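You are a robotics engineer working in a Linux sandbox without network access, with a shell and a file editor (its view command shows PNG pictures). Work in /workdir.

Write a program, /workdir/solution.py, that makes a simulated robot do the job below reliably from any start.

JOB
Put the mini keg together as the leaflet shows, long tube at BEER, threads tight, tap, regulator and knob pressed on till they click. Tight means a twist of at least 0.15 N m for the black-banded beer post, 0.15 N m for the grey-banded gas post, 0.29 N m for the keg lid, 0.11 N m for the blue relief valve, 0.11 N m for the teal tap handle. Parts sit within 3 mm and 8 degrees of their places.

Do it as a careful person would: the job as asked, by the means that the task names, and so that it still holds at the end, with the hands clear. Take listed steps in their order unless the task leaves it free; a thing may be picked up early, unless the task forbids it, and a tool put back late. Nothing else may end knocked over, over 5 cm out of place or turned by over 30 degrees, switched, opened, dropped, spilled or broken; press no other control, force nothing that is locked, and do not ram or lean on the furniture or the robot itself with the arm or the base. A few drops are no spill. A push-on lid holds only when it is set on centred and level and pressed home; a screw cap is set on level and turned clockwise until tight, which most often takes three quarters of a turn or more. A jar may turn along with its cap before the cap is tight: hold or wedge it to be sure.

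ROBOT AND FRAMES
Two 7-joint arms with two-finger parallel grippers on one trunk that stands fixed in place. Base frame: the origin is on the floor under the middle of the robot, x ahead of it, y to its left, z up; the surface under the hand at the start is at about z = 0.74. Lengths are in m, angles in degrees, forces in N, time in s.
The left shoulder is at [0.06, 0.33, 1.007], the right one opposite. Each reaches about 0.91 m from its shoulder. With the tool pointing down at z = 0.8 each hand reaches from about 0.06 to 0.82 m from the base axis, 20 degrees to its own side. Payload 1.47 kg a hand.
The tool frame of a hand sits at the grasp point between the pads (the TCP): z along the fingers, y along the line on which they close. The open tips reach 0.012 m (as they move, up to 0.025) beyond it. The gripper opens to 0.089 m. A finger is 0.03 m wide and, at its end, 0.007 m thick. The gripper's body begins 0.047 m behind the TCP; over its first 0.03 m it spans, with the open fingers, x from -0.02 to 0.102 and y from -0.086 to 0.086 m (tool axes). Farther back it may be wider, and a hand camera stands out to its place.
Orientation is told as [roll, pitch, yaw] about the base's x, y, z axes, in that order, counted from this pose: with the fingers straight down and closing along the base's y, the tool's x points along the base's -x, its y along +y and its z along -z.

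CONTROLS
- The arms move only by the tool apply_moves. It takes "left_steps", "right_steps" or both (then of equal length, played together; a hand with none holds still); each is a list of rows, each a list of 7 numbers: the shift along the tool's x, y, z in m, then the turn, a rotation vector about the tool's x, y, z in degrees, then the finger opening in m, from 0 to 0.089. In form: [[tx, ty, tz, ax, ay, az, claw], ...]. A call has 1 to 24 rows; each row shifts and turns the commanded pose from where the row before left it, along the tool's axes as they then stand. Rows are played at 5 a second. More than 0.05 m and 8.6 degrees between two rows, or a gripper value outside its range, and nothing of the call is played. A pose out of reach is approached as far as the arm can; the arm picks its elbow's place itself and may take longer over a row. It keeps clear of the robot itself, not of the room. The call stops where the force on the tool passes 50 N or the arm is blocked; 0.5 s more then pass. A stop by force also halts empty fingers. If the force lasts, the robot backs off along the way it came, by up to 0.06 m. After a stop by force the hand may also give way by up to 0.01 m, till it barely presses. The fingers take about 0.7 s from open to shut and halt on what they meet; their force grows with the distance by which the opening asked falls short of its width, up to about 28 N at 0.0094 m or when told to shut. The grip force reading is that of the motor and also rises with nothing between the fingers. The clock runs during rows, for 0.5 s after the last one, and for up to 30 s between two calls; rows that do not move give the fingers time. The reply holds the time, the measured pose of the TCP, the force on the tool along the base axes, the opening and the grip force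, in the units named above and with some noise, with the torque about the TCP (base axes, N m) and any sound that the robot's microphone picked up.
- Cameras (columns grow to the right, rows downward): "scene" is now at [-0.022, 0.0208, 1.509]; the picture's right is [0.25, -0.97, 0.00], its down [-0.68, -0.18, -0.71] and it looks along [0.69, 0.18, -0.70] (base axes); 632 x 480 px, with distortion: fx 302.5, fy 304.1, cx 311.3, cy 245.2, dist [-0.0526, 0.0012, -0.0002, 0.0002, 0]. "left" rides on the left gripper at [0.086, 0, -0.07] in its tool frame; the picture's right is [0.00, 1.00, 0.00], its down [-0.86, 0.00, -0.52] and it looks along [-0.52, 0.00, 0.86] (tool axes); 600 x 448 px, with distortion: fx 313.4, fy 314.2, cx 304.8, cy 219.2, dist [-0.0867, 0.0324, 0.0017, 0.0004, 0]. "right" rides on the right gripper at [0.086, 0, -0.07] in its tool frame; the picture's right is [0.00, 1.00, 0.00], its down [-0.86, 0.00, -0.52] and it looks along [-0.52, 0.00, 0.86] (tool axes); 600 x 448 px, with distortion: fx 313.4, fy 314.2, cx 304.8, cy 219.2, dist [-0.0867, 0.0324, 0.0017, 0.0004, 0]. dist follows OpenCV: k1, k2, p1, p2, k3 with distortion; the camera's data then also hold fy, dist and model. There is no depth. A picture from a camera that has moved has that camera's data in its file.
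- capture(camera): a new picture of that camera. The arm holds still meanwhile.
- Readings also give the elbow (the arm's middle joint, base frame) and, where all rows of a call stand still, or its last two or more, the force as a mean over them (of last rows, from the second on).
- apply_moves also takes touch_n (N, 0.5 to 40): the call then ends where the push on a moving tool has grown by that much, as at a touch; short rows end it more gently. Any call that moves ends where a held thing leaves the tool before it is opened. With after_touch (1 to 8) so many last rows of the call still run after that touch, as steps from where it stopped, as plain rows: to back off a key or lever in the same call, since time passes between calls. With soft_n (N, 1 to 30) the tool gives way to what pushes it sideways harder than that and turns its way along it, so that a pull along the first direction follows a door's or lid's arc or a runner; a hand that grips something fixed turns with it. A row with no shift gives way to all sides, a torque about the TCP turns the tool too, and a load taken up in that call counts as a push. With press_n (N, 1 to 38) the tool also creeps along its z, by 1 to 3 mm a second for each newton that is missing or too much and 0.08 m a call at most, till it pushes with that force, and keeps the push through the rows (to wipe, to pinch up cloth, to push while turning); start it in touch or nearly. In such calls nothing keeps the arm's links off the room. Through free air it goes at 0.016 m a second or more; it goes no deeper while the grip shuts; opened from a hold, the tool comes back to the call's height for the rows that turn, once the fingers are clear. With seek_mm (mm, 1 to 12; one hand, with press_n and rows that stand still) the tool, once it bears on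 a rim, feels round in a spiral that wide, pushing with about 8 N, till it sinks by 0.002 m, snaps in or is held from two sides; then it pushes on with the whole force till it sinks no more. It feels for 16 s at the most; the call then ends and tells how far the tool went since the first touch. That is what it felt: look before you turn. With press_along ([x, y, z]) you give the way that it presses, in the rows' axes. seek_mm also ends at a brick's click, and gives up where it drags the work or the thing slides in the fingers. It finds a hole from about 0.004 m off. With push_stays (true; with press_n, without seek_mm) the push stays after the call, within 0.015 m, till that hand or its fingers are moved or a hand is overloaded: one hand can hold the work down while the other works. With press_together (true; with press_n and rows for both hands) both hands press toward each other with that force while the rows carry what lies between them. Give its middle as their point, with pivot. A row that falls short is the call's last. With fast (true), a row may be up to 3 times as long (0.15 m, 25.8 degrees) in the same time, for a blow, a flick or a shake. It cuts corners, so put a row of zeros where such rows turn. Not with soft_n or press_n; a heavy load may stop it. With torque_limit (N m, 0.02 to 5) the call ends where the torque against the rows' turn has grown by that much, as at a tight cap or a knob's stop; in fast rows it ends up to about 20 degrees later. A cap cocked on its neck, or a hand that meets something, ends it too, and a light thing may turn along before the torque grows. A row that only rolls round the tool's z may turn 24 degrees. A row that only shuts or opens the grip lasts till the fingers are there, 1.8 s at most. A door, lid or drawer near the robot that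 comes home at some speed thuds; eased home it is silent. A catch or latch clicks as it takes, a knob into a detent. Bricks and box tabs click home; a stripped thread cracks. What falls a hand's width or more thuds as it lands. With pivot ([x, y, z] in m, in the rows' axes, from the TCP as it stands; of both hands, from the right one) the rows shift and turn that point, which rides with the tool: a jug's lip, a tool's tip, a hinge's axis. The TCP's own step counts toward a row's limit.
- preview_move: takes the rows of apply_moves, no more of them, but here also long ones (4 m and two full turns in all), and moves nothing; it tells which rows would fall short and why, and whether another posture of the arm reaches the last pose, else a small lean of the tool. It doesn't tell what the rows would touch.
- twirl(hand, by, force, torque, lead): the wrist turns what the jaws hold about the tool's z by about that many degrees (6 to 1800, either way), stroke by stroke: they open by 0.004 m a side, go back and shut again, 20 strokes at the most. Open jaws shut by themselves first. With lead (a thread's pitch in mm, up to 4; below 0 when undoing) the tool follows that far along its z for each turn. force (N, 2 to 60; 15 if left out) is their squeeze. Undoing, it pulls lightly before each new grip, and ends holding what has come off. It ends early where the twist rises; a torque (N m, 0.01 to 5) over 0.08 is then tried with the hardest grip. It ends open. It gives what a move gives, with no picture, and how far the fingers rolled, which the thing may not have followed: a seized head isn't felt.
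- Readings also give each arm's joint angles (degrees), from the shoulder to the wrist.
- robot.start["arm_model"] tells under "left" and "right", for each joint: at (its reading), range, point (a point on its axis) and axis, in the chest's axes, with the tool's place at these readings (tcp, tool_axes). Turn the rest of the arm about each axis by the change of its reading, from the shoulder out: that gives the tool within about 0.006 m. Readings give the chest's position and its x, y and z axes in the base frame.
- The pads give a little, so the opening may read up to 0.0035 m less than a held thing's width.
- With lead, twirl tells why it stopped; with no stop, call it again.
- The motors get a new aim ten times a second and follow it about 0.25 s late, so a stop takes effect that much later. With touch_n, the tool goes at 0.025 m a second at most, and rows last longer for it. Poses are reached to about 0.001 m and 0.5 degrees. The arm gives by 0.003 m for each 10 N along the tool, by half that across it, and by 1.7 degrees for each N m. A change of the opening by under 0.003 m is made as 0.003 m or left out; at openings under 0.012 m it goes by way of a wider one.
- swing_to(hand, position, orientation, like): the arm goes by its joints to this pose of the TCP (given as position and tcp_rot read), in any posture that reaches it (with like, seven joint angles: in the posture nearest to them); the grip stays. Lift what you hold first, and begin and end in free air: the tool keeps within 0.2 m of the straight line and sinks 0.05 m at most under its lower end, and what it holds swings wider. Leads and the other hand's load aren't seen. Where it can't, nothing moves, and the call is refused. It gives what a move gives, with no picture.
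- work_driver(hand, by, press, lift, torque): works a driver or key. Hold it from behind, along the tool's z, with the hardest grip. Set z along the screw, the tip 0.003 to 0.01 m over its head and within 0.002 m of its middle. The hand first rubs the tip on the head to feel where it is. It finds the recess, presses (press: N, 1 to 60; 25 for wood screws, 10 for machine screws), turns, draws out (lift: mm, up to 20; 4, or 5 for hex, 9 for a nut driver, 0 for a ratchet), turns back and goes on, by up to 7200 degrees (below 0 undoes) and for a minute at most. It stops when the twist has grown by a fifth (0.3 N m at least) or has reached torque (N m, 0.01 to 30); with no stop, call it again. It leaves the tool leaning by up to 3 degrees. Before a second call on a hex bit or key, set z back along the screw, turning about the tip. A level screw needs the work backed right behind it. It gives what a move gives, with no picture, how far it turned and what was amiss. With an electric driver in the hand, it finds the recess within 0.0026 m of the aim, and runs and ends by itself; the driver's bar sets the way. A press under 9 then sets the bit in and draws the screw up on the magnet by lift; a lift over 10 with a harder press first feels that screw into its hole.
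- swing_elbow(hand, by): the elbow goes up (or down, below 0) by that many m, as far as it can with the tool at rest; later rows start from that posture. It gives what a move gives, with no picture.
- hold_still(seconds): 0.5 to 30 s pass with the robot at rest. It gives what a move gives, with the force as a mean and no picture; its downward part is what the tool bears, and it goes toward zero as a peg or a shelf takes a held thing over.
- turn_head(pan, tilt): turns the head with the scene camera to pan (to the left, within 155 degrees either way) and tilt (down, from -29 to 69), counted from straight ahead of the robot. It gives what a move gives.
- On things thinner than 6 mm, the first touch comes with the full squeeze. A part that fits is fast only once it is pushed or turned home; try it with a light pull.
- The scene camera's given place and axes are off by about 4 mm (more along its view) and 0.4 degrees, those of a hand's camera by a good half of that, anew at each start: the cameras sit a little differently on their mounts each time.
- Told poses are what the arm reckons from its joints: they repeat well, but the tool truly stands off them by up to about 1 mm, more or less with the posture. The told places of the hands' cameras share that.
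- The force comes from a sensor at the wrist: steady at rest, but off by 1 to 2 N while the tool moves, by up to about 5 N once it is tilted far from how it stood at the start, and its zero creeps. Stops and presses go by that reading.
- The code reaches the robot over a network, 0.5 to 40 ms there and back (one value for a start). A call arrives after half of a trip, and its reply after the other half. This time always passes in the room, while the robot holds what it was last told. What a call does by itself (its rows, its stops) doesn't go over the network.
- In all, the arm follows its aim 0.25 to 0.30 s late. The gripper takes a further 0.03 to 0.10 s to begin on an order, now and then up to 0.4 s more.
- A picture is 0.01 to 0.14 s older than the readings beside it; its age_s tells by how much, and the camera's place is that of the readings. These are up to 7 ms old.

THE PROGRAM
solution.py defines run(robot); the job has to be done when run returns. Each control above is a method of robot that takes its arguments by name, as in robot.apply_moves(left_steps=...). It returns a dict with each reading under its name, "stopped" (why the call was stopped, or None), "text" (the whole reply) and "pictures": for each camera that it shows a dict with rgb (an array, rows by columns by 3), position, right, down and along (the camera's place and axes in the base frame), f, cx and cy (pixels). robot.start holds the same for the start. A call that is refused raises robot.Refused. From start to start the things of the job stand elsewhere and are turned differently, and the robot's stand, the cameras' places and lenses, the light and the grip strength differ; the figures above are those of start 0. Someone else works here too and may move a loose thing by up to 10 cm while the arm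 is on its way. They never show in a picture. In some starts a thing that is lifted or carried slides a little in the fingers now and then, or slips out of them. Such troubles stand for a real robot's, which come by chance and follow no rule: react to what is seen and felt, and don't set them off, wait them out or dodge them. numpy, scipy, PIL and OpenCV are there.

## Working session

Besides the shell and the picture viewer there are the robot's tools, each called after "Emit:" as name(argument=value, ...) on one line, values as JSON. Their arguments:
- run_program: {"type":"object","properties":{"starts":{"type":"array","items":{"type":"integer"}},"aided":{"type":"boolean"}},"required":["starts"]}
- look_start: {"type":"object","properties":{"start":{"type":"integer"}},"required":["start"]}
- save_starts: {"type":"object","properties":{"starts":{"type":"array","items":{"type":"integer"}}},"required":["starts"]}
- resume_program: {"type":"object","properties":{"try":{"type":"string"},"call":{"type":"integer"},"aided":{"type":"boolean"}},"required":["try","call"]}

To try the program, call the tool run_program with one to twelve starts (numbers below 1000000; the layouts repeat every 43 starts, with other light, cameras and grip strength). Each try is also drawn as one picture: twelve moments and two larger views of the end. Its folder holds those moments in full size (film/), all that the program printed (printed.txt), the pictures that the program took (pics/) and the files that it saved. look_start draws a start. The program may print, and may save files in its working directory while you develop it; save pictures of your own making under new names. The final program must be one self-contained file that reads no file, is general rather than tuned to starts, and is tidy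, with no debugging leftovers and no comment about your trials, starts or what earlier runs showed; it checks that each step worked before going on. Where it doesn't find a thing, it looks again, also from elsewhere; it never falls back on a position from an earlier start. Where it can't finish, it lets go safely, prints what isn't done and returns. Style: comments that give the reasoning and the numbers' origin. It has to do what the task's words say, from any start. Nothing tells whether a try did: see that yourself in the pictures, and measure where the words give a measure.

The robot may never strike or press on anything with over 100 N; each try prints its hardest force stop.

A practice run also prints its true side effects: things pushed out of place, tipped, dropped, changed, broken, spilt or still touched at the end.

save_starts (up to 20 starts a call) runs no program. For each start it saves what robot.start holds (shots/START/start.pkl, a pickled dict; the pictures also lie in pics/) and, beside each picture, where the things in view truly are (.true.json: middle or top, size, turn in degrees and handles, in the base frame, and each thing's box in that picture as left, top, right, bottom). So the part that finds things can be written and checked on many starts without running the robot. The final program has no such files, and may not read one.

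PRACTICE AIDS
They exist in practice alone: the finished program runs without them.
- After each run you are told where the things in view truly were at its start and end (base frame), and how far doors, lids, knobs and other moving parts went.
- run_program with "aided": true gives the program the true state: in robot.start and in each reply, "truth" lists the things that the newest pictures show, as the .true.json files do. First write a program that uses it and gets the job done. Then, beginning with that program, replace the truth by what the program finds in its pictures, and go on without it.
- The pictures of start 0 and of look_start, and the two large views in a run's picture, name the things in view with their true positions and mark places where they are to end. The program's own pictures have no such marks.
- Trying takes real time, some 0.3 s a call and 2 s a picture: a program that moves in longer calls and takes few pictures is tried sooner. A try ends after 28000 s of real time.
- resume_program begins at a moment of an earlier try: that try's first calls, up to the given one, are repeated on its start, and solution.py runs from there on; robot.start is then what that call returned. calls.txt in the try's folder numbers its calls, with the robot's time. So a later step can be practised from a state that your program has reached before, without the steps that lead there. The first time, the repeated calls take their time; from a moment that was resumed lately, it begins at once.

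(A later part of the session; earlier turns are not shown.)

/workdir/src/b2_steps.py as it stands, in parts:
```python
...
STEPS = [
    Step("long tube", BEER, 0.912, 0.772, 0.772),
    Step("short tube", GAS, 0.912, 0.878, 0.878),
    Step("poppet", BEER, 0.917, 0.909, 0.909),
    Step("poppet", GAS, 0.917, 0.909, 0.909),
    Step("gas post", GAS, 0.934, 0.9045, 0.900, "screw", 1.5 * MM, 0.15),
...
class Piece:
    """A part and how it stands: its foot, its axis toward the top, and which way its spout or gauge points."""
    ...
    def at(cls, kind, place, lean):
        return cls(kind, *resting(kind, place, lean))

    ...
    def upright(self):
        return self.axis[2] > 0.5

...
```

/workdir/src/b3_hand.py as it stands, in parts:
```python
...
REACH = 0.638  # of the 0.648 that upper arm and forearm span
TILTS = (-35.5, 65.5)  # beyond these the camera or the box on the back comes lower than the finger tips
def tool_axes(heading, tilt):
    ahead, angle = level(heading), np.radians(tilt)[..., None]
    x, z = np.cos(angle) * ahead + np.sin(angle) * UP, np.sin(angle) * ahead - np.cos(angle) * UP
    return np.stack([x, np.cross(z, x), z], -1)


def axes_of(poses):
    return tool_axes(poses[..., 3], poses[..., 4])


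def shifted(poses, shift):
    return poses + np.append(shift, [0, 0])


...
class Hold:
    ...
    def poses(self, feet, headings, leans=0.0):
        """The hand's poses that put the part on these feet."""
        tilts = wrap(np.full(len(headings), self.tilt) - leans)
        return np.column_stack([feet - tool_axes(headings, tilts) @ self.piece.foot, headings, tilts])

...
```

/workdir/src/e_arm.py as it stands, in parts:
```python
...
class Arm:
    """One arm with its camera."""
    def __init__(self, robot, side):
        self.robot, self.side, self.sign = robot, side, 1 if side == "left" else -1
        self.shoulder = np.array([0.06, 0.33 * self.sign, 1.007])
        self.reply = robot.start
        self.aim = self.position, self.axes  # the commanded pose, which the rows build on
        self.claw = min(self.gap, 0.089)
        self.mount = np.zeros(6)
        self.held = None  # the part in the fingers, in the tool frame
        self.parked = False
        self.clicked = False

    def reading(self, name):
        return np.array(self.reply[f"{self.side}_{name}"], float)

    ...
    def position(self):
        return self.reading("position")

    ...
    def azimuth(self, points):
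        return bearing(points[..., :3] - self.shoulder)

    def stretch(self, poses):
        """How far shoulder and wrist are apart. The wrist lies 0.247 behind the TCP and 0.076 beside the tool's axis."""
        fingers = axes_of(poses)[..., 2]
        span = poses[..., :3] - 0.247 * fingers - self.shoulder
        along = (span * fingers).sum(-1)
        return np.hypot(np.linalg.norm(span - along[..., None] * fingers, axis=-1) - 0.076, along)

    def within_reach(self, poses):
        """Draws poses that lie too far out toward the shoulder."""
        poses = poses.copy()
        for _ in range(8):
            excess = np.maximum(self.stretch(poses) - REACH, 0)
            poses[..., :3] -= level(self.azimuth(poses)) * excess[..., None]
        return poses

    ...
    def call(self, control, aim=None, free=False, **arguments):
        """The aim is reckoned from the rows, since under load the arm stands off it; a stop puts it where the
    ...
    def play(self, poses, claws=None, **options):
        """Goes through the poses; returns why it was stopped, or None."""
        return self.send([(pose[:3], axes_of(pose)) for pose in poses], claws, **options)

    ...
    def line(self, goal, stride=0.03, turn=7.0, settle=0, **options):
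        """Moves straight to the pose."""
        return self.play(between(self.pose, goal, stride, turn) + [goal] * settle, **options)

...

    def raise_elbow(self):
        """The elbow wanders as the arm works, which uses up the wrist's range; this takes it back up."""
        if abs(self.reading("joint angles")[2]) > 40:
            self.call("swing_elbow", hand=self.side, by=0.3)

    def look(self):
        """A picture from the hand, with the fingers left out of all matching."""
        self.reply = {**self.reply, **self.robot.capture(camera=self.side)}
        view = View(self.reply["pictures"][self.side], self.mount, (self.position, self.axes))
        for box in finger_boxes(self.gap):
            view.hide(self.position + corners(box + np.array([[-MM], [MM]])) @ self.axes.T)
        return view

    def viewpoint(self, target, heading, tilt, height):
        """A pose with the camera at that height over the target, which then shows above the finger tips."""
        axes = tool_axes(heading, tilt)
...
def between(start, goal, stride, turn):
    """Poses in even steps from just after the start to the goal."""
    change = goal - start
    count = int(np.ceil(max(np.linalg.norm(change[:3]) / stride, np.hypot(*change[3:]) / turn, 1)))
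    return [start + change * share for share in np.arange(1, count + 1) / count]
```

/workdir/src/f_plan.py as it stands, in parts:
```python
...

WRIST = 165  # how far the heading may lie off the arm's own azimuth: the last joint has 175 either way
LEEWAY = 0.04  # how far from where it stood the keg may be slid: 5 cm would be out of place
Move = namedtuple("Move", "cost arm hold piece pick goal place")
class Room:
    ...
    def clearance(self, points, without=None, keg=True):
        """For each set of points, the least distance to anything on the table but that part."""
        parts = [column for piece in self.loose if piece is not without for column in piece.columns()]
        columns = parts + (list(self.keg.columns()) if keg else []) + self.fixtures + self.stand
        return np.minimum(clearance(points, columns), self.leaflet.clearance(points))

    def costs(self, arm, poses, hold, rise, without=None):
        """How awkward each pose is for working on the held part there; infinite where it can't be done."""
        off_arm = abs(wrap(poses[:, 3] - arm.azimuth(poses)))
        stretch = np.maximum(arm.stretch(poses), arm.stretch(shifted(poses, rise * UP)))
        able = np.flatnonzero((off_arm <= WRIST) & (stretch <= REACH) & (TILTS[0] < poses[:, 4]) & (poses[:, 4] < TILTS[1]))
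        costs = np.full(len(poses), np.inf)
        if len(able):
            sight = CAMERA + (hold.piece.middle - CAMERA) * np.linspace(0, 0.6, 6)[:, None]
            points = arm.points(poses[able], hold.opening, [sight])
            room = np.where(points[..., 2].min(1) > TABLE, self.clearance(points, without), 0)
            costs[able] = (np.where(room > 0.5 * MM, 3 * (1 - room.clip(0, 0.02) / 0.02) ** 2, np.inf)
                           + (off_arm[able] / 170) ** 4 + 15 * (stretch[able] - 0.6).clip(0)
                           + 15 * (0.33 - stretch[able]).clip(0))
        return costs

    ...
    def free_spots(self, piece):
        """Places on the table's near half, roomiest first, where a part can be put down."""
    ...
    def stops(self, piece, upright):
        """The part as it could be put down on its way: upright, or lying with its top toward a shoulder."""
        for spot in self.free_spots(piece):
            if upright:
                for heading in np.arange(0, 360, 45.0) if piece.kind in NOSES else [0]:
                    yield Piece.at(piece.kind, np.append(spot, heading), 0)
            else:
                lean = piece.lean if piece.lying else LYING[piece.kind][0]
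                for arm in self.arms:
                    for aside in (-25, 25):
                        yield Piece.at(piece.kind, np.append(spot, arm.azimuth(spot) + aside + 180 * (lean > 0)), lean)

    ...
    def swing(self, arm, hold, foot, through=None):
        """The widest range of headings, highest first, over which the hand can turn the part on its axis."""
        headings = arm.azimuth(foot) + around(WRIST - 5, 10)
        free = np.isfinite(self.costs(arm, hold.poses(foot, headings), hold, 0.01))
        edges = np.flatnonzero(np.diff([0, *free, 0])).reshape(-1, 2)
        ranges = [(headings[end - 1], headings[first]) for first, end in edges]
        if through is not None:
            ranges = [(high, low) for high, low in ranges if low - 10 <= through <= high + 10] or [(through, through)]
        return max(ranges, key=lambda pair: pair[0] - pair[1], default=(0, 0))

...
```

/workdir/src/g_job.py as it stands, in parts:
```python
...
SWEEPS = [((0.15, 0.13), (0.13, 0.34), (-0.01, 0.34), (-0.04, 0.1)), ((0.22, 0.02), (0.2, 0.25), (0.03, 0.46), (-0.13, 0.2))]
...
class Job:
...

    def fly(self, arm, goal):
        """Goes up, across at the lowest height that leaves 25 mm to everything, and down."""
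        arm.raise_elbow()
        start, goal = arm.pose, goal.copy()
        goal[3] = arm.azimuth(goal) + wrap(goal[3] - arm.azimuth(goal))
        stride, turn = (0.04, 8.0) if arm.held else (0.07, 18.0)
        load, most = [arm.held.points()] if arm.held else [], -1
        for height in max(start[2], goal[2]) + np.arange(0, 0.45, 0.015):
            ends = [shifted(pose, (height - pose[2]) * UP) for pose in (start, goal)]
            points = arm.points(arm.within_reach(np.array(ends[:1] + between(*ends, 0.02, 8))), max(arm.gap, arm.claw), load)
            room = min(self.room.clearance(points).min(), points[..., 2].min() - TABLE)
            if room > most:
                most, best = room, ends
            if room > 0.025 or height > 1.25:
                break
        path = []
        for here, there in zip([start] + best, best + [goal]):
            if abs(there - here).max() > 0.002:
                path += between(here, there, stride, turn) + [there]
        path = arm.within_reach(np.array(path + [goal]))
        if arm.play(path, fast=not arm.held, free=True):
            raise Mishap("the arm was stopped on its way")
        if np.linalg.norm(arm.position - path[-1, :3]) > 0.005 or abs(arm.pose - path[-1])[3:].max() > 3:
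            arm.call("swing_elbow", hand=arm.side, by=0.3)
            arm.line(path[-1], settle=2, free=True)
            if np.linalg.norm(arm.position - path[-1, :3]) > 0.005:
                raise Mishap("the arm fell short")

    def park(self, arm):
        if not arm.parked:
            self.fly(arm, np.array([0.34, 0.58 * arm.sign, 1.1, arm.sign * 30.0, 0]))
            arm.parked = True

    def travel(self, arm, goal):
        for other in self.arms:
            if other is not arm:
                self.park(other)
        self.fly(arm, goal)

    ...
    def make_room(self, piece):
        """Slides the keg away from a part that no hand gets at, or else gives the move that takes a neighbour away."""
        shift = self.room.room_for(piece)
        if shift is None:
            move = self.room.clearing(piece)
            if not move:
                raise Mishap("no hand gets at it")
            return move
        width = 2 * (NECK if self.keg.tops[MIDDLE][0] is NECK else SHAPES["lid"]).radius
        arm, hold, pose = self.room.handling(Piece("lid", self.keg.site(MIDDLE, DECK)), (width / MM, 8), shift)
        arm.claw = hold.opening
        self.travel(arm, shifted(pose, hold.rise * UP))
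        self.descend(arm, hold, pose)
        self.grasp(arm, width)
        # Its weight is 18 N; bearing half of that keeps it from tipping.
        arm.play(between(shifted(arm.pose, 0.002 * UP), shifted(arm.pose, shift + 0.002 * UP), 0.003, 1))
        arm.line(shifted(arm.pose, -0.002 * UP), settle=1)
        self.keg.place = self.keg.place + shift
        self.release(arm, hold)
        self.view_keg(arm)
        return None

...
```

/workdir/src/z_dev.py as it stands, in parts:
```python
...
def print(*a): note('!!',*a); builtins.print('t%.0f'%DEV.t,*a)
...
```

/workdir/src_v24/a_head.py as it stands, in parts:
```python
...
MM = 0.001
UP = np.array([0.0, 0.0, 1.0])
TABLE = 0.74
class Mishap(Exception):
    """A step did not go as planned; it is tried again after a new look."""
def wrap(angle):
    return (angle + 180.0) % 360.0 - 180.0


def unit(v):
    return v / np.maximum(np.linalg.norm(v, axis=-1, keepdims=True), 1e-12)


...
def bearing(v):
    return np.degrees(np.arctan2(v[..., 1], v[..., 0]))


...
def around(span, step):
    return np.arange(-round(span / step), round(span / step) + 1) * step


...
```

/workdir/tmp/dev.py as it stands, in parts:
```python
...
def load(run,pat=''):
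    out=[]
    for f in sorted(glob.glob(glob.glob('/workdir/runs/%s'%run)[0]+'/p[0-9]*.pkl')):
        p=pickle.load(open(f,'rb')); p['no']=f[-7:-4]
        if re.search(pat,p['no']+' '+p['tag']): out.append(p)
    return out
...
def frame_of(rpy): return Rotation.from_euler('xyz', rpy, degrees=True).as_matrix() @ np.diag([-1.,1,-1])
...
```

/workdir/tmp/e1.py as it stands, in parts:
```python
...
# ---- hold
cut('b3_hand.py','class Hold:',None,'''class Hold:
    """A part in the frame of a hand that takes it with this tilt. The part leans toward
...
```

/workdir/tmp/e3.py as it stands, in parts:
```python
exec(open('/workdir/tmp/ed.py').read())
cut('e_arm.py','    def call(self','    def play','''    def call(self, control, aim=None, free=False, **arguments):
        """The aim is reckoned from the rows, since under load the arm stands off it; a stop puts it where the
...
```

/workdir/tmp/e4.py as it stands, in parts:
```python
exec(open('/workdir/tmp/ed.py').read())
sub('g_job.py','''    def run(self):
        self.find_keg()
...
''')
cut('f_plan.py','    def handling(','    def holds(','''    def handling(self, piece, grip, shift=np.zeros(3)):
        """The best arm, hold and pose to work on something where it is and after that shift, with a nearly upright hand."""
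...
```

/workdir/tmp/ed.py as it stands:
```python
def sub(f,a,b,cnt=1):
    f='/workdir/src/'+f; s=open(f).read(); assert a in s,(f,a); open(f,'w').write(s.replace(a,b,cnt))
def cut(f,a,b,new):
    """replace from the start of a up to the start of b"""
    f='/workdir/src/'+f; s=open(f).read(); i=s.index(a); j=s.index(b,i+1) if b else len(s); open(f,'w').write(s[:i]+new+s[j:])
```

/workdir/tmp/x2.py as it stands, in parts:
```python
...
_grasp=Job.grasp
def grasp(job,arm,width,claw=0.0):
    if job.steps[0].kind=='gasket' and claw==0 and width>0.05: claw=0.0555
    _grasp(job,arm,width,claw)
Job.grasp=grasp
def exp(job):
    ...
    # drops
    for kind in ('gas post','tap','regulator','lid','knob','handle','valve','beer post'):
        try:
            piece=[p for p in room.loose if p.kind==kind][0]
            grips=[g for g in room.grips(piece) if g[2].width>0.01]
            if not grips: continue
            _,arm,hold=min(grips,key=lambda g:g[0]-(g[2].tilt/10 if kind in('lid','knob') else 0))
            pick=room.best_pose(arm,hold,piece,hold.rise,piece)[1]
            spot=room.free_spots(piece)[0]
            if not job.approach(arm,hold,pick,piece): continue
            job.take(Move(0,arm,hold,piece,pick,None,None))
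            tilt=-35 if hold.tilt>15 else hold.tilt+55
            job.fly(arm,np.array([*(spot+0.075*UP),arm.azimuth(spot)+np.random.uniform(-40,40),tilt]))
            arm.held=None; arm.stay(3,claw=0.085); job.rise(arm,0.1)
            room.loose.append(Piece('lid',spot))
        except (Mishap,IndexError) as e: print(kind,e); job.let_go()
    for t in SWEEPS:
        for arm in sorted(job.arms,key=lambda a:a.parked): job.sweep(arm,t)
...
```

```bash
cd /workdir; cat > tmp/t37.py <<'E'
exec(open('/workdir/tmp/dev.py').read())
for run in sorted(glob.glob('runs/02[345]_*')):
    prev=False
    for p in load(run[5:]):
        if p['cam']=='scene': continue
        r=p['read']; h=p['cam']; R=frame_of(r[h+'_tcp_rot']); t=np.degrees(np.arctan2(R[2,0],-R[2,2])); q=np.array(r[h+'_joint angles']); pos=np.array(r[h+'_position'])
        odd=abs(t)>29 or abs(q[4])>60 or q[5]<20
        if odd or prev:
            az=bearing(pos-[0.06,0.33*(1 if h=='left' else -1),0])
            print(run[5:],p['no'],h[0],pos.round(2),'off %4.0f t %3.0f'%(wrap(bearing(R[:,1])+90-az),t),q.round().astype(int),'elb z %.2f'%r[h+'_elbow'][2])
        prev=odd
E
python3 tmp/t37.py | cut -c1-130 | head -90
```

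```text
024_start2 016 l [0.69 0.31 0.95] off  -36 t  30 [ 23  21 -29 104  45  42 -70] elb z 1.26
024_start2 017 l [ 0.66 -0.1   1.08] off   -2 t  30 [ 50  34 -24  65  19  54 -11] elb z 1.22
024_start2 018 l [ 0.66 -0.1   1.09] off   -2 t  30 [ 50  34 -23  65  18  54 -11] elb z 1.22
024_start2 019 l [ 0.65 -0.11  0.98] off    0 t  30 [ 54  34 -22  82  20  36 -11] elb z 1.22
024_start2 020 l [0.67 0.1  0.83] off  103 t -10 [ 44  48 -39  78  42  66  78] elb z 1.17
024_start5 055 r [ 0.58 -0.21  0.85] off   41 t  40 [  17   13  -10  130   79   30 -114] elb z 1.28
024_start5 056 r [ 0.52 -0.12  1.  ] off  -24 t  40 [-24 -20  51 141 -11  16  39] elb z 1.29
024_start5 057 r [ 0.63 -0.18  1.02] off  -14 t  22 [-10   8  28 107 -14  46  25] elb z 1.29
024_start9 016 l [0.72 0.24 0.95] off  -30 t  30 [  2  24   3  98  26  36 -52] elb z 1.25
024_start9 017 l [ 0.66 -0.15  1.09] off    1 t  30 [38 42  2 49 -3 59  2] elb z 1.19
024_start9 018 l [0.73 0.03 1.02] off   24 t  22 [32 40 -8 59 -5 62 28] elb z 1.20
024_start9 035 l [ 0.5  -0.07  0.82] off   35 t  45 [ 44  25   2 117 -91  27 120] elb z 1.25
024_start9 036 l [ 0.63 -0.05  0.98] off   71 t  45 [ 46  39   3  69 -49  74 100] elb z 1.20
024_start9 037 r [ 0.65 -0.03  0.98] off  101 t  -0 [ 15  44  25  53 -17  85 -94] elb z 1.18
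025_start13 022 r [ 0.42 -0.19  0.8 ] off  -81 t  55 [108  34 -62 139 -32  46 133] elb z 1.24
025_start13 023 r [0.44 0.09 0.84] off   73 t -20 [ 42  34  15  92 -29  67 -50] elb z 1.22
025_start19 022 r [ 0.52 -0.28  0.8 ] off   61 t  55 [  4  50 -33 117 -90 -79  21] elb z 1.16
025_start19 023 r [ 0.4  -0.28  0.8 ] off   88 t  55 [ -25   44    0  116 -132  -67   19] elb z 1.18
025_start19 024 l [ 0.42 -0.2   0.81] off  -27 t  -0 [ 32  48  34  82 -29  59 -11] elb z 1.17
025_start19 030 r [ 0.64 -0.21  1.02] off  -11 t  22 [  40   53  -75   55 -123  -79  166] elb z 1.17
025_start19 031 r [ 0.62 -0.42  1.02] off   10 t  22 [  15   38  -53   67 -138  -70  146] elb z 1.22
025_start19 032 r [ 0.48 -0.42  1.02] off   12 t  22 [  31    2  -49  105 -170  -53  158] elb z 1.30
025_start19 033 r [ 0.45 -0.18  1.02] off  -21 t  22 [  97   48 -112  112 -128  -70  154] elb z 1.22
025_start25 023 r [ 0.37 -0.37  0.81] off  -98 t  55 [-124  -53  141  112  166  -60  -44] elb z 1.15
025_start25 024 r [ 0.59 -0.24  0.8 ] off   27 t  55 [-154  -47  140  130  -53  -69   30] elb z 1.18
025_start25 025 r [ 0.38 -0.08  0.81] off   37 t   0 [ -93  -54  106  113 -120  -64   92] elb z 1.17
025_start3 023 r [ 0.55 -0.13  0.8 ] off    1 t  55 [ 55  40 -38 145 -15 -56  28] elb z 1.20
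025_start3 024 r [ 0.36 -0.15  0.8 ] off  -91 t  55 [ 47  17  12 137 -52  73 157] elb z 1.27
025_start3 025 r [ 0.66 -0.1   0.84] off    2 t  -0 [ 10  43  14  78 -11  60   4] elb z 1.19
025_start3 031 l [0.62 0.18 1.02] off   15 t  22 [  -4   42   50   59  135  -74 -141] elb z 1.20
025_start3 032 l [0.6  0.39 1.02] off   -6 t  22 [ -44   35   63   76  142  -65 -162] elb z 1.23
025_start3 033 l [0.46 0.39 1.02] off   -9 t  22 [-110   16  112  111  162  -53 -172] elb z 1.29
025_start3 034 l [0.43 0.15 1.02] off   27 t  22 [ -85    0  120  107  165  -56 -138] elb z 1.30
```

```bash
cd /workdir; cat > tmp/e5.py <<'E'
exec(open('/workdir/tmp/ed.py').read())
sub('e_arm.py','    def within_reach(self','''    def wrist(self, poses):
        """The bend of the wrist and the turn of the last joint with the elbow up. Upper arm and forearm are
        0.298 and 0.351 long, and the forearm's axis dips by 12.7 degrees more than its line."""
        axes = axes_of(poses)
        fingers, forearm = axes[..., 2], poses[..., :3] - self.shoulder
        for _ in range(4):
            outward = unit(forearm - fingers * (forearm * fingers).sum(-1, keepdims=True))
            span = poses[..., :3] - 0.247 * fingers - 0.076 * outward - self.shoulder
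            length = np.linalg.norm(span, axis=-1)
            corner = np.arccos(np.clip((length ** 2 + 0.351 ** 2 - 0.298 ** 2) / (2 * 0.351 * length), -1, 1))
            forearm = tool_axes(bearing(span), 90 - 12.7 + np.degrees(np.arcsin(span[..., 2] / length) - corner))[..., 2]
        bend = np.degrees(np.arccos(np.clip((forearm * fingers).sum(-1), -1, 1)))
        return bend, np.degrees(np.arctan2((forearm * axes[..., 1]).sum(-1), (forearm * axes[..., 0]).sum(-1)))

    def within_reach(self''')
E
python3 tmp/e5.py; cat > tmp/t38.py <<'E'
exec(open('/workdir/tmp/dev.py').read())
class R: pass
r=R(); r.start=pickle.load(open('shots/0/start.pkl','rb')); A={'right':Arm(r,'right'),'left':Arm(r,'left')}
for run in sorted(glob.glob('runs/02[45]_*')):
    for p in load(run[5:]):
        if p['cam']=='scene': continue
        r=p['read']; h=p['cam']; R=frame_of(r[h+'_tcp_rot']); t=np.degrees(np.arctan2(R[2,0],-R[2,2])); q=np.array(r[h+'_joint angles']); pos=np.array(r[h+'_position'])
        if abs(t)>29:
            pose=np.array([*pos,bearing(R[:,1])+90,t])
            print(run[5:],p['no'],h[0],pos.round(2),'off %4.0f t %3.0f'%(wrap(pose[3]-A[h].azimuth(pose)),t),q[[2,4,5,6]].round().astype(int),np.round(A[h].wrist(pose)))
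a=A['right']
for x,z in((0.38,0.77),(0.5,0.77),(0.65,0.77),(0.8,0.77),(0.55,0.94),(0.65,0.94)):
  for t in(-30,22,45,60):
    P=np.array([[x,-0.15,z,a.azimuth(np.array([x,-0.15,z]))+o,t] for o in(0,20,40,60,90,120,150)]); b,q=a.wrist(P)
    print(x,z,t,' '.join('%3.0f/%4.0f%s'%(i,j,'!' if s>REACH else ' ') for i,j,s in zip(b,q,a.stretch(P))))
E
python3 tmp/t38.py
```

```text
024_start2 016 l [0.69 0.31 0.95] off  -36 t  30 [-29  45  42 -70] [ 37. -62.]
024_start2 017 l [ 0.66 -0.1   1.08] off   -2 t  30 [-24  19  54 -11] [53. -3.]
024_start2 018 l [ 0.66 -0.1   1.09] off   -2 t  30 [-23  18  54 -11] [53. -3.]
024_start2 019 l [ 0.65 -0.11  0.98] off    0 t  30 [-22  20  36 -11] [35.  0.]
024_start5 055 r [ 0.58 -0.21  0.85] off   41 t  40 [ -10   79   30 -114] [ 29. 113.]
024_start5 056 r [ 0.52 -0.12  1.  ] off  -24 t  40 [ 51 -11  16  39] [ 24. -63.]
024_start9 016 l [0.72 0.24 0.95] off  -30 t  30 [  3  26  36 -52] [ 36. -53.]
024_start9 017 l [ 0.66 -0.15  1.09] off    1 t  30 [ 2 -3 59  2] [59.  2.]
024_start9 035 l [ 0.5  -0.07  0.82] off   35 t  45 [  2 -91  27 120] [ 26. 118.]
024_start9 036 l [ 0.63 -0.05  0.98] off   71 t  45 [  3 -49  74 100] [ 73. 100.]
025_start13 022 r [ 0.42 -0.19  0.8 ] off  -81 t  55 [-62 -32  46 133] [  66. -152.]
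025_start19 022 r [ 0.52 -0.28  0.8 ] off   61 t  55 [-33 -90 -79  21] [ 55. 147.]
025_start19 023 r [ 0.4  -0.28  0.8 ] off   88 t  55 [   0 -132  -67   19] [ 69. 155.]
025_start25 023 r [ 0.37 -0.37  0.81] off  -98 t  55 [141 166 -60 -44] [  73. -158.]
025_start25 024 r [ 0.59 -0.24  0.8 ] off   27 t  55 [140 -53 -69  30] [ 34. 152.]
025_start3 023 r [ 0.55 -0.13  0.8 ] off    1 t  55 [-38 -15 -56  28] [ 26. 179.]
025_start3 024 r [ 0.36 -0.15  0.8 ] off  -91 t  55 [ 12 -52  73 157] [  70. -155.]
0.38 0.77 -30  65/  -0   64/  10   61/  19   55/  28   43/  39   30/  48   14/  54 
0.38 0.77 22   8/  -0   10/  55   14/ 101   24/ 116   36/ 132   46/ 147   53/ 163 
0.38 0.77 45  26/-180   29/ 164   36/ 155   45/ 152   58/ 152   71/ 158   80/ 168 
0.38 0.77 60  55/-180   55/ 175   56/ 169   61/ 164   72/ 159   86/ 161   97/ 168 
0.5 0.77 -30  77/   0   76/  12   70/  23   63/  34   48/  47   31/  59   14/  77 
0.5 0.77 22  17/  -0   12/  39   17/  90   27/ 106   42/ 124   54/ 142   62/ 161 
0.5 0.77 45  19/ 180   24/ 156   33/ 145   44/ 142   62/ 143   79/ 150   94/ 163 
0.5 0.77 60  45/ 180   47/ 170   52/ 161   59/ 154   76/ 150   96/ 152  117/ 161 
0.65 0.77 -30 109/  -0! 107/  17!  99/  32!  81/  44   59/  60   38/  75   17/  99 
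0.65 0.77 22  10/   0   15/  45   25/  73   37/  92   55/ 114   71/ 134   85/ 156 
0.65 0.77 45   5/ 180   16/ 128   30/ 125   46/ 125   71/ 129  106/ 133! 118/ 155!
0.65 0.77 60  31/-180   35/ 160   45/ 147   58/ 139   83/ 133  116/ 133! 129/ 154!
0.8 0.77 -30 108/   0! 107/  17! 103/  34!  96/  51!  82/  75!  56/  96   29/ 122 
0.8 0.77 22  31/  -0   35/  31   45/  56   63/  74!  80/ 101!  91/ 127!  98/ 154!
0.8 0.77 45  23/  -0   16/  68   33/  98   55/ 101   87/ 110! 106/ 131! 118/ 154!
0.8 0.77 60  10/-180   22/ 134   40/ 123   60/ 115   93/ 115! 115/ 130! 129/ 152!
0.55 0.94 -30 106/   0  104/  16   97/  31   87/  45   70/  64   49/  87   28/ 119 
0.55 0.94 22  28/   0   31/  34   40/  61   50/  83   66/ 110   80/ 133   90/ 156 
0.55 0.94 45  11/   0   14/  80   34/ 102   53/ 112   78/ 125  101/ 138  125/ 154!
0.55 0.94 60  12/ 180   24/ 136   44/ 127   63/ 128   88/ 131  115/ 137  142/ 148!
0.65 0.94 -30 123/  -0! 121/  19! 117/  38! 102/  52   77/  70   53/  92   31/ 123 
0.65 0.94 22  33/  -0   36/  32   44/  58   55/  79   73/ 105   92/ 128  114/ 152!
0.65 0.94 45  17/   0   15/  72   35/  96   55/ 106   84/ 117  119/ 125! 130/ 150!
0.65 0.94 60   8/-180   21/ 129   42/ 122   62/ 121   92/ 122  126/ 123! 140/ 147!
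```

```bash
cd /workdir; cat > tmp/e6.py <<'E'
exec(open('/workdir/tmp/ed.py').read())
sub('e_arm.py','    def within_reach(self','''    def supple(self, poses):
        """Whether the wrist gets to each pose with some room: the last joint has 175 degrees either way, and
        a wrist that comes out straight may bend on to the wrong side."""
        bend, turn = self.wrist(poses)
        return (bend > 14) & (abs(turn) < WRIST)

    def within_reach(self''')
sub('b3_hand.py','TILTS = ','WRIST = 163  # how far the last joint may be planned to turn\nTILTS = ')
sub('f_plan.py',"WRIST = 165  # how far the heading may lie off the arm's own azimuth: the last joint has 175 either way\n",'')
cut('f_plan.py','        off_arm = abs(','        costs = np.full','''        stretch = np.maximum(arm.stretch(poses), arm.stretch(shifted(poses, rise * UP)))
        able = np.flatnonzero(arm.supple(poses) & (stretch <= REACH) & (TILTS[0] < poses[:, 4]) & (poses[:, 4] < TILTS[1]))
''')
sub('f_plan.py','''            costs[able] = (np.where(room > 0.5 * MM, 3 * (1 - room.clip(0, 0.02) / 0.02) ** 2, np.inf)
                           + (off_arm[able] / 170) ** 4 + 15 * (stretch[able] - 0.6).clip(0)
''','''            bend, turn = arm.wrist(poses[able])
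            costs[able] = (np.where(room > 0.5 * MM, 3 * (1 - room.clip(0, 0.02) / 0.02) ** 2, np.inf)
                           + (turn / 170) ** 4 + (30 - bend).clip(0) / 10 + 15 * (stretch[able] - 0.6).clip(0)
''')
sub('f_plan.py','around(WRIST - 5, 10)','around(160, 10)')
sub('f_plan.py','lying with its top toward a shoulder','lying so that an arm gets at it from the side of its top')
sub('f_plan.py','''                    for aside in (-25, 25):
                        yield Piece.at(piece.kind, np.append(spot, arm.azimuth(spot) + aside + 180 * (lean > 0)), lean)''','''                    for aside in (-70, 70):
                        yield Piece.at(piece.kind, np.append(spot, arm.azimuth(spot) + aside + 180 * (lean < 0)), lean)''')
cut('e_arm.py','    def raise_elbow','    def look','''    def raise_elbow(self):
        """The elbow wanders as the arm works, which uses up the wrist's range; this takes it back up."""
        if abs(self.reading("joint angles")[2]) > 40:
            self.call("swing_elbow", hand=self.side, by=0.3)

    def untwist(self):
        """Where the arm has slipped into another posture, it goes up and swings back to the plain one, off to its side."""
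        joints = self.reading("joint angles")
        if joints[5] < 0 or abs(joints[2]) > 100:
            self.line(self.within_reach(shifted(self.pose, (1.17 - self.position[2]) * UP)), free=True)
            rotation = Rotation.from_matrix(axes_of(self.home) * [-1, 1, -1]).as_euler("xyz", degrees=True)
            self.call("swing_to", hand=self.side, position=[*self.home[:2], 1.17], orientation=rotation.tolist(),
                      like=[-42, -10, 0, 90, 0, 100, 0])

''')
sub('e_arm.py','        self.reply = robot.start\n','        self.home = np.array([0.34, 0.58 * self.sign, 1.1, 30.0 * self.sign, 0])  # out of the way\n        self.reply = robot.start\n')
cut('g_job.py','    def fly(self','    def travel','''    def fly(self, arm, goal):
        """Goes up, across at the lowest height that leaves 25 mm to everything, and down. Where
        the wrist would not follow on the straight way, the hand crosses nearly upright."""
        arm.raise_elbow()
        arm.untwist()
        start, goal = arm.pose, goal.copy()
        goal[3] = arm.azimuth(goal) + wrap(goal[3] - arm.azimuth(goal))
        load, most = [arm.held.points()] if arm.held else [], -1
        for height in max(start[2], goal[2]) + np.arange(0, 0.45, 0.015):
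            corners = [shifted(pose, (height - pose[2]) * UP) for pose in (start, goal)]
            if not arm.supple(arm.within_reach(through(corners, 0.02, 4))).all():
                corners[1:1] = [np.append(pose[:4], np.clip(pose[4], -8, 8)) for pose in corners]
            points = arm.points(arm.within_reach(through(corners, 0.02, 8)), max(arm.gap, arm.claw), load)
            room = min(self.room.clearance(points).min(), points[..., 2].min() - TABLE)
            if room > most:
                most, best = room, corners
            if room > 0.025 or height > 1.25:
                break
        path = arm.within_reach(through([start, *best, goal], *((0.04, 8.0) if arm.held else (0.07, 18.0))))
        if arm.play(path, fast=not arm.held, free=True):
            raise Mishap("the arm was stopped on its way")
        if np.linalg.norm(arm.position - path[-1, :3]) > 0.005 or abs(arm.pose - path[-1])[3:].max() > 3:
            arm.call("swing_elbow", hand=arm.side, by=0.3)
            arm.line(path[-1], settle=2, free=True)
            if np.linalg.norm(arm.position - path[-1, :3]) > 0.005:
                raise Mishap("the arm fell short")

    def park(self, arm):
        if not arm.parked:
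            self.fly(arm, arm.home)
            arm.parked = True

''')
open('/workdir/src/e_arm.py','a').write('''

def through(corners, stride, turn):
    """Poses along the corners, with a pause at each, so that it is not cut."""
    path = []
    for here, there in zip(corners, corners[1:]):
        if abs(there - here).max() > 0.002:
            path += between(here, there, stride, turn) + [there]
    return np.array(path + corners[-1:])
''')
sub('g_job.py','''        # Its weight is 18 N; bearing half of that keeps it from tipping.
        arm.play(between(shifted(arm.pose, 0.002 * UP), shifted(arm.pose, shift + 0.002 * UP), 0.003, 1))
        arm.line(shifted(arm.pose, -0.002 * UP), settle=1)
''','''        # Dragged by its neck it would tip, so the hand takes its weight.
        arm.line(shifted(pose, 0.007 * UP), 0.002, settle=2)
        arm.line(shifted(arm.pose, shift), 0.004, settle=2)
        arm.line(shifted(pose, shift), 0.002, settle=1)
''')
s=open('/workdir/tmp/x2.py').read()
s=s.replace("claw=0.0555","claw=0.052").replace("tilt=-35 if hold.tilt>15 else hold.tilt+55","tilt=-35").replace("spot+0.075*UP","spot+0.085*UP").replace("    _grasp(job,arm,width,claw)","    _grasp(job,arm,width-0.004*(claw==0.052),claw)").replace("spot=room.free_spots(piece)[0]","spot=max(room.free_spots(piece)[:3],key=lambda s:s[0])")
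s=s.replace("    for t in SWEEPS:","    job.steps=list(STEPS)\n    for t in SWEEPS:")
open('/workdir/tmp/x2.py','w').write(s)
E
python3 tmp/e6.py; timeout 500 python3 -u tmp/t36.py 21 13 3 1 28 2 9 5 0 14; sh tmp/build.sh dev 2 tmp/x2.py
```

```text
21 L0.41[0.214 0.01  0.5  ] [0.55 0.1 ] 12s !!gas post [ 0.154 -0.004] shift [-0.0346  0.02    0.    ] l-5/1.4
13 L0.45[0.223 0.057 2.   ] [0.6  0.05] 8s !!lid [ 0.157 -0.041] shift [-0.04  0.    0.  ] r20/3.5 handle:r50/6.3
3 L0.37[ 0.21   0.037 -7.   ] [0.55 0.05] 12s !!tap [ 0.1442 -0.068 ] shift [-0.0346  0.02    0.    ] r10/4.5p
1 L0.41[ 0.257 -0.004 -1.5  ] [0.6  0.05] 6s beer post:r55/7.6
28 L0.31[ 0.203 -0.002  5.5  ] [ 0.55 -0.1 ] 6s lid:r35/6.2 (no valve)
2 L0.35[ 0.203  0.041 -7.   ] [ 0.65 -0.05] 7s 
1903 solution.pyTraceback (most recent call last):
  File "/workdir/tmp/t36.py", line 18, in <module>
    room,f=scene(st); out=[]; t0=time.time()
           ~~~~~^^^^
  File "/workdir/tmp/t36.py", line 7, in scene
    room=Room(arms); room.keg.place=np.array([*k[0]['centre'][:2],0.]); room.fence()
                                               ~^^^
IndexError: list index out of range
```

```bash
cd /workdir; ls; ls src tmp; wc -l src/*.py; cat tmp/build.sh; cat tmp/x2.py
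```

```text
pics
runs
shots
solution.py
src
src_v24
start0
tmp
src:
a_head.py
b1_shape.py
b2_steps.py
b3_hand.py
c_view.py
d_fit.py
e_arm.py
f_plan.py
g_job.py
z_dev.py

tmp:
a.png
b.png
base.py
build.sh
cal024_start11.png
cal024_start2.png
dev.py
e1.py
e2.py
e3.py
e4.py
e5.py
e6.py
ed.py
exp.py
kegline.py
lay.py
lg.sh
m.png
mont.py
mount_024_start11.pkl
mount_024_start2.pkl
mount_024_start21.pkl
mount_024_start26.pkl
mount_024_start27.pkl
mount_024_start5.pkl
mount_024_start6.pkl
mount_024_start9.pkl
mounts.pkl
o1
o2
run.py
run_hand.py
sel.py
stats.py
t1.py
t10.py
t11.py
t12.py
t13.py
t14.py
t15.py
t16.py
t17.py
t18.py
t19.py
t2.py
t20.py
t21.py
t22.py
t23.py
t24.py
t25.py
t26.py
t27.py
t28.py
t29.py
t3.py
t30.py
t31.py
t32.py
t33.py
t34.py
t35.py
t36.py
t37.py
t38.py
t4.py
t5.py
t6.py
t7.py
t8.py
t9.py
x1.py
x2.py
    62 src/a_head.py
   145 src/b1_shape.py
   107 src/b2_steps.py
   123 src/b3_hand.py
   122 src/c_view.py
   236 src/d_fit.py
   212 src/e_arm.py
   219 src/f_plan.py
   473 src/g_job.py
   156 src/z_dev.py
  1855 total
#!/bin/sh
# usage: build.sh final | dev [True|False]
cd /workdir
if [ "$1" = final ]; then cat src/[a-y]*.py > solution.py; else (cat src/[a-z]*.py; echo "CHEAT=${2:-False}"; [ -n "$3" ] && cat $3) > solution.py; fi
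python3 -c "import ast;ast.parse(open('solution.py').read())" && wc -l solution.py
GRIPS['gasket']=(58,1)
_goal=Room.goal
def goal(room,step,hold):
    g=_goal(room,step,hold)
    if step.kind=='gasket': g.foot[2]=step.home+0.001
    return g
Room.goal=goal
_grasp=Job.grasp
def grasp(job,arm,width,claw=0.0):
    if job.steps[0].kind=='gasket' and claw==0 and width>0.05: claw=0.052
    _grasp(job,arm,width-0.004*(claw==0.052),claw)
Job.grasp=grasp
def exp(job):
    job.first_look(); room=job.room
    job.steps=[STEPS[6]]+[s for s in STEPS if s.kind!='gasket']; DEV.turned=0
    try: job.mount(STEPS[6])
    except Mishap as e: print(e); job.let_go()
    job.inspect(STEPS[6]); job.steps.pop(0)
    # keg slide
    real=Room.room_for
    def some(room,piece):
        outline=room.keg.site(MIDDLE,TABLE+0.005)+0.102*level(np.arange(0,360,5.0))
        return max((0.038*w for w in level(np.arange(0,360,30.))),key=lambda s:room.clearance((outline+s)[None],keg=False)[0])
    Room.room_for=some
    try: job.make_room(None)
    except Mishap as e: print(e); job.let_go()
    Room.room_for=real
    # drops
    for kind in ('gas post','tap','regulator','lid','knob','handle','valve','beer post'):
        try:
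            piece=[p for p in room.loose if p.kind==kind][0]
            grips=[g for g in room.grips(piece) if g[2].width>0.01]
            if not grips: continue
            _,arm,hold=min(grips,key=lambda g:g[0]-(g[2].tilt/10 if kind in('lid','knob') else 0))
            pick=room.best_pose(arm,hold,piece,hold.rise,piece)[1]
            spot=max(room.free_spots(piece)[:3],key=lambda s:s[0])
            if not job.approach(arm,hold,pick,piece): continue
            job.take(Move(0,arm,hold,piece,pick,None,None))
            tilt=-35
            job.fly(arm,np.array([*(spot+0.085*UP),arm.azimuth(spot)+np.random.uniform(-40,40),tilt]))
            arm.held=None; arm.stay(3,claw=0.085); job.rise(arm,0.1)
            room.loose.append(Piece('lid',spot))
        except (Mishap,IndexError) as e: print(kind,e); job.let_go()
    job.steps=list(STEPS)
    for t in SWEEPS:
        for arm in sorted(job.arms,key=lambda a:a.parked): job.sweep(arm,t)
Job.run=exp
```

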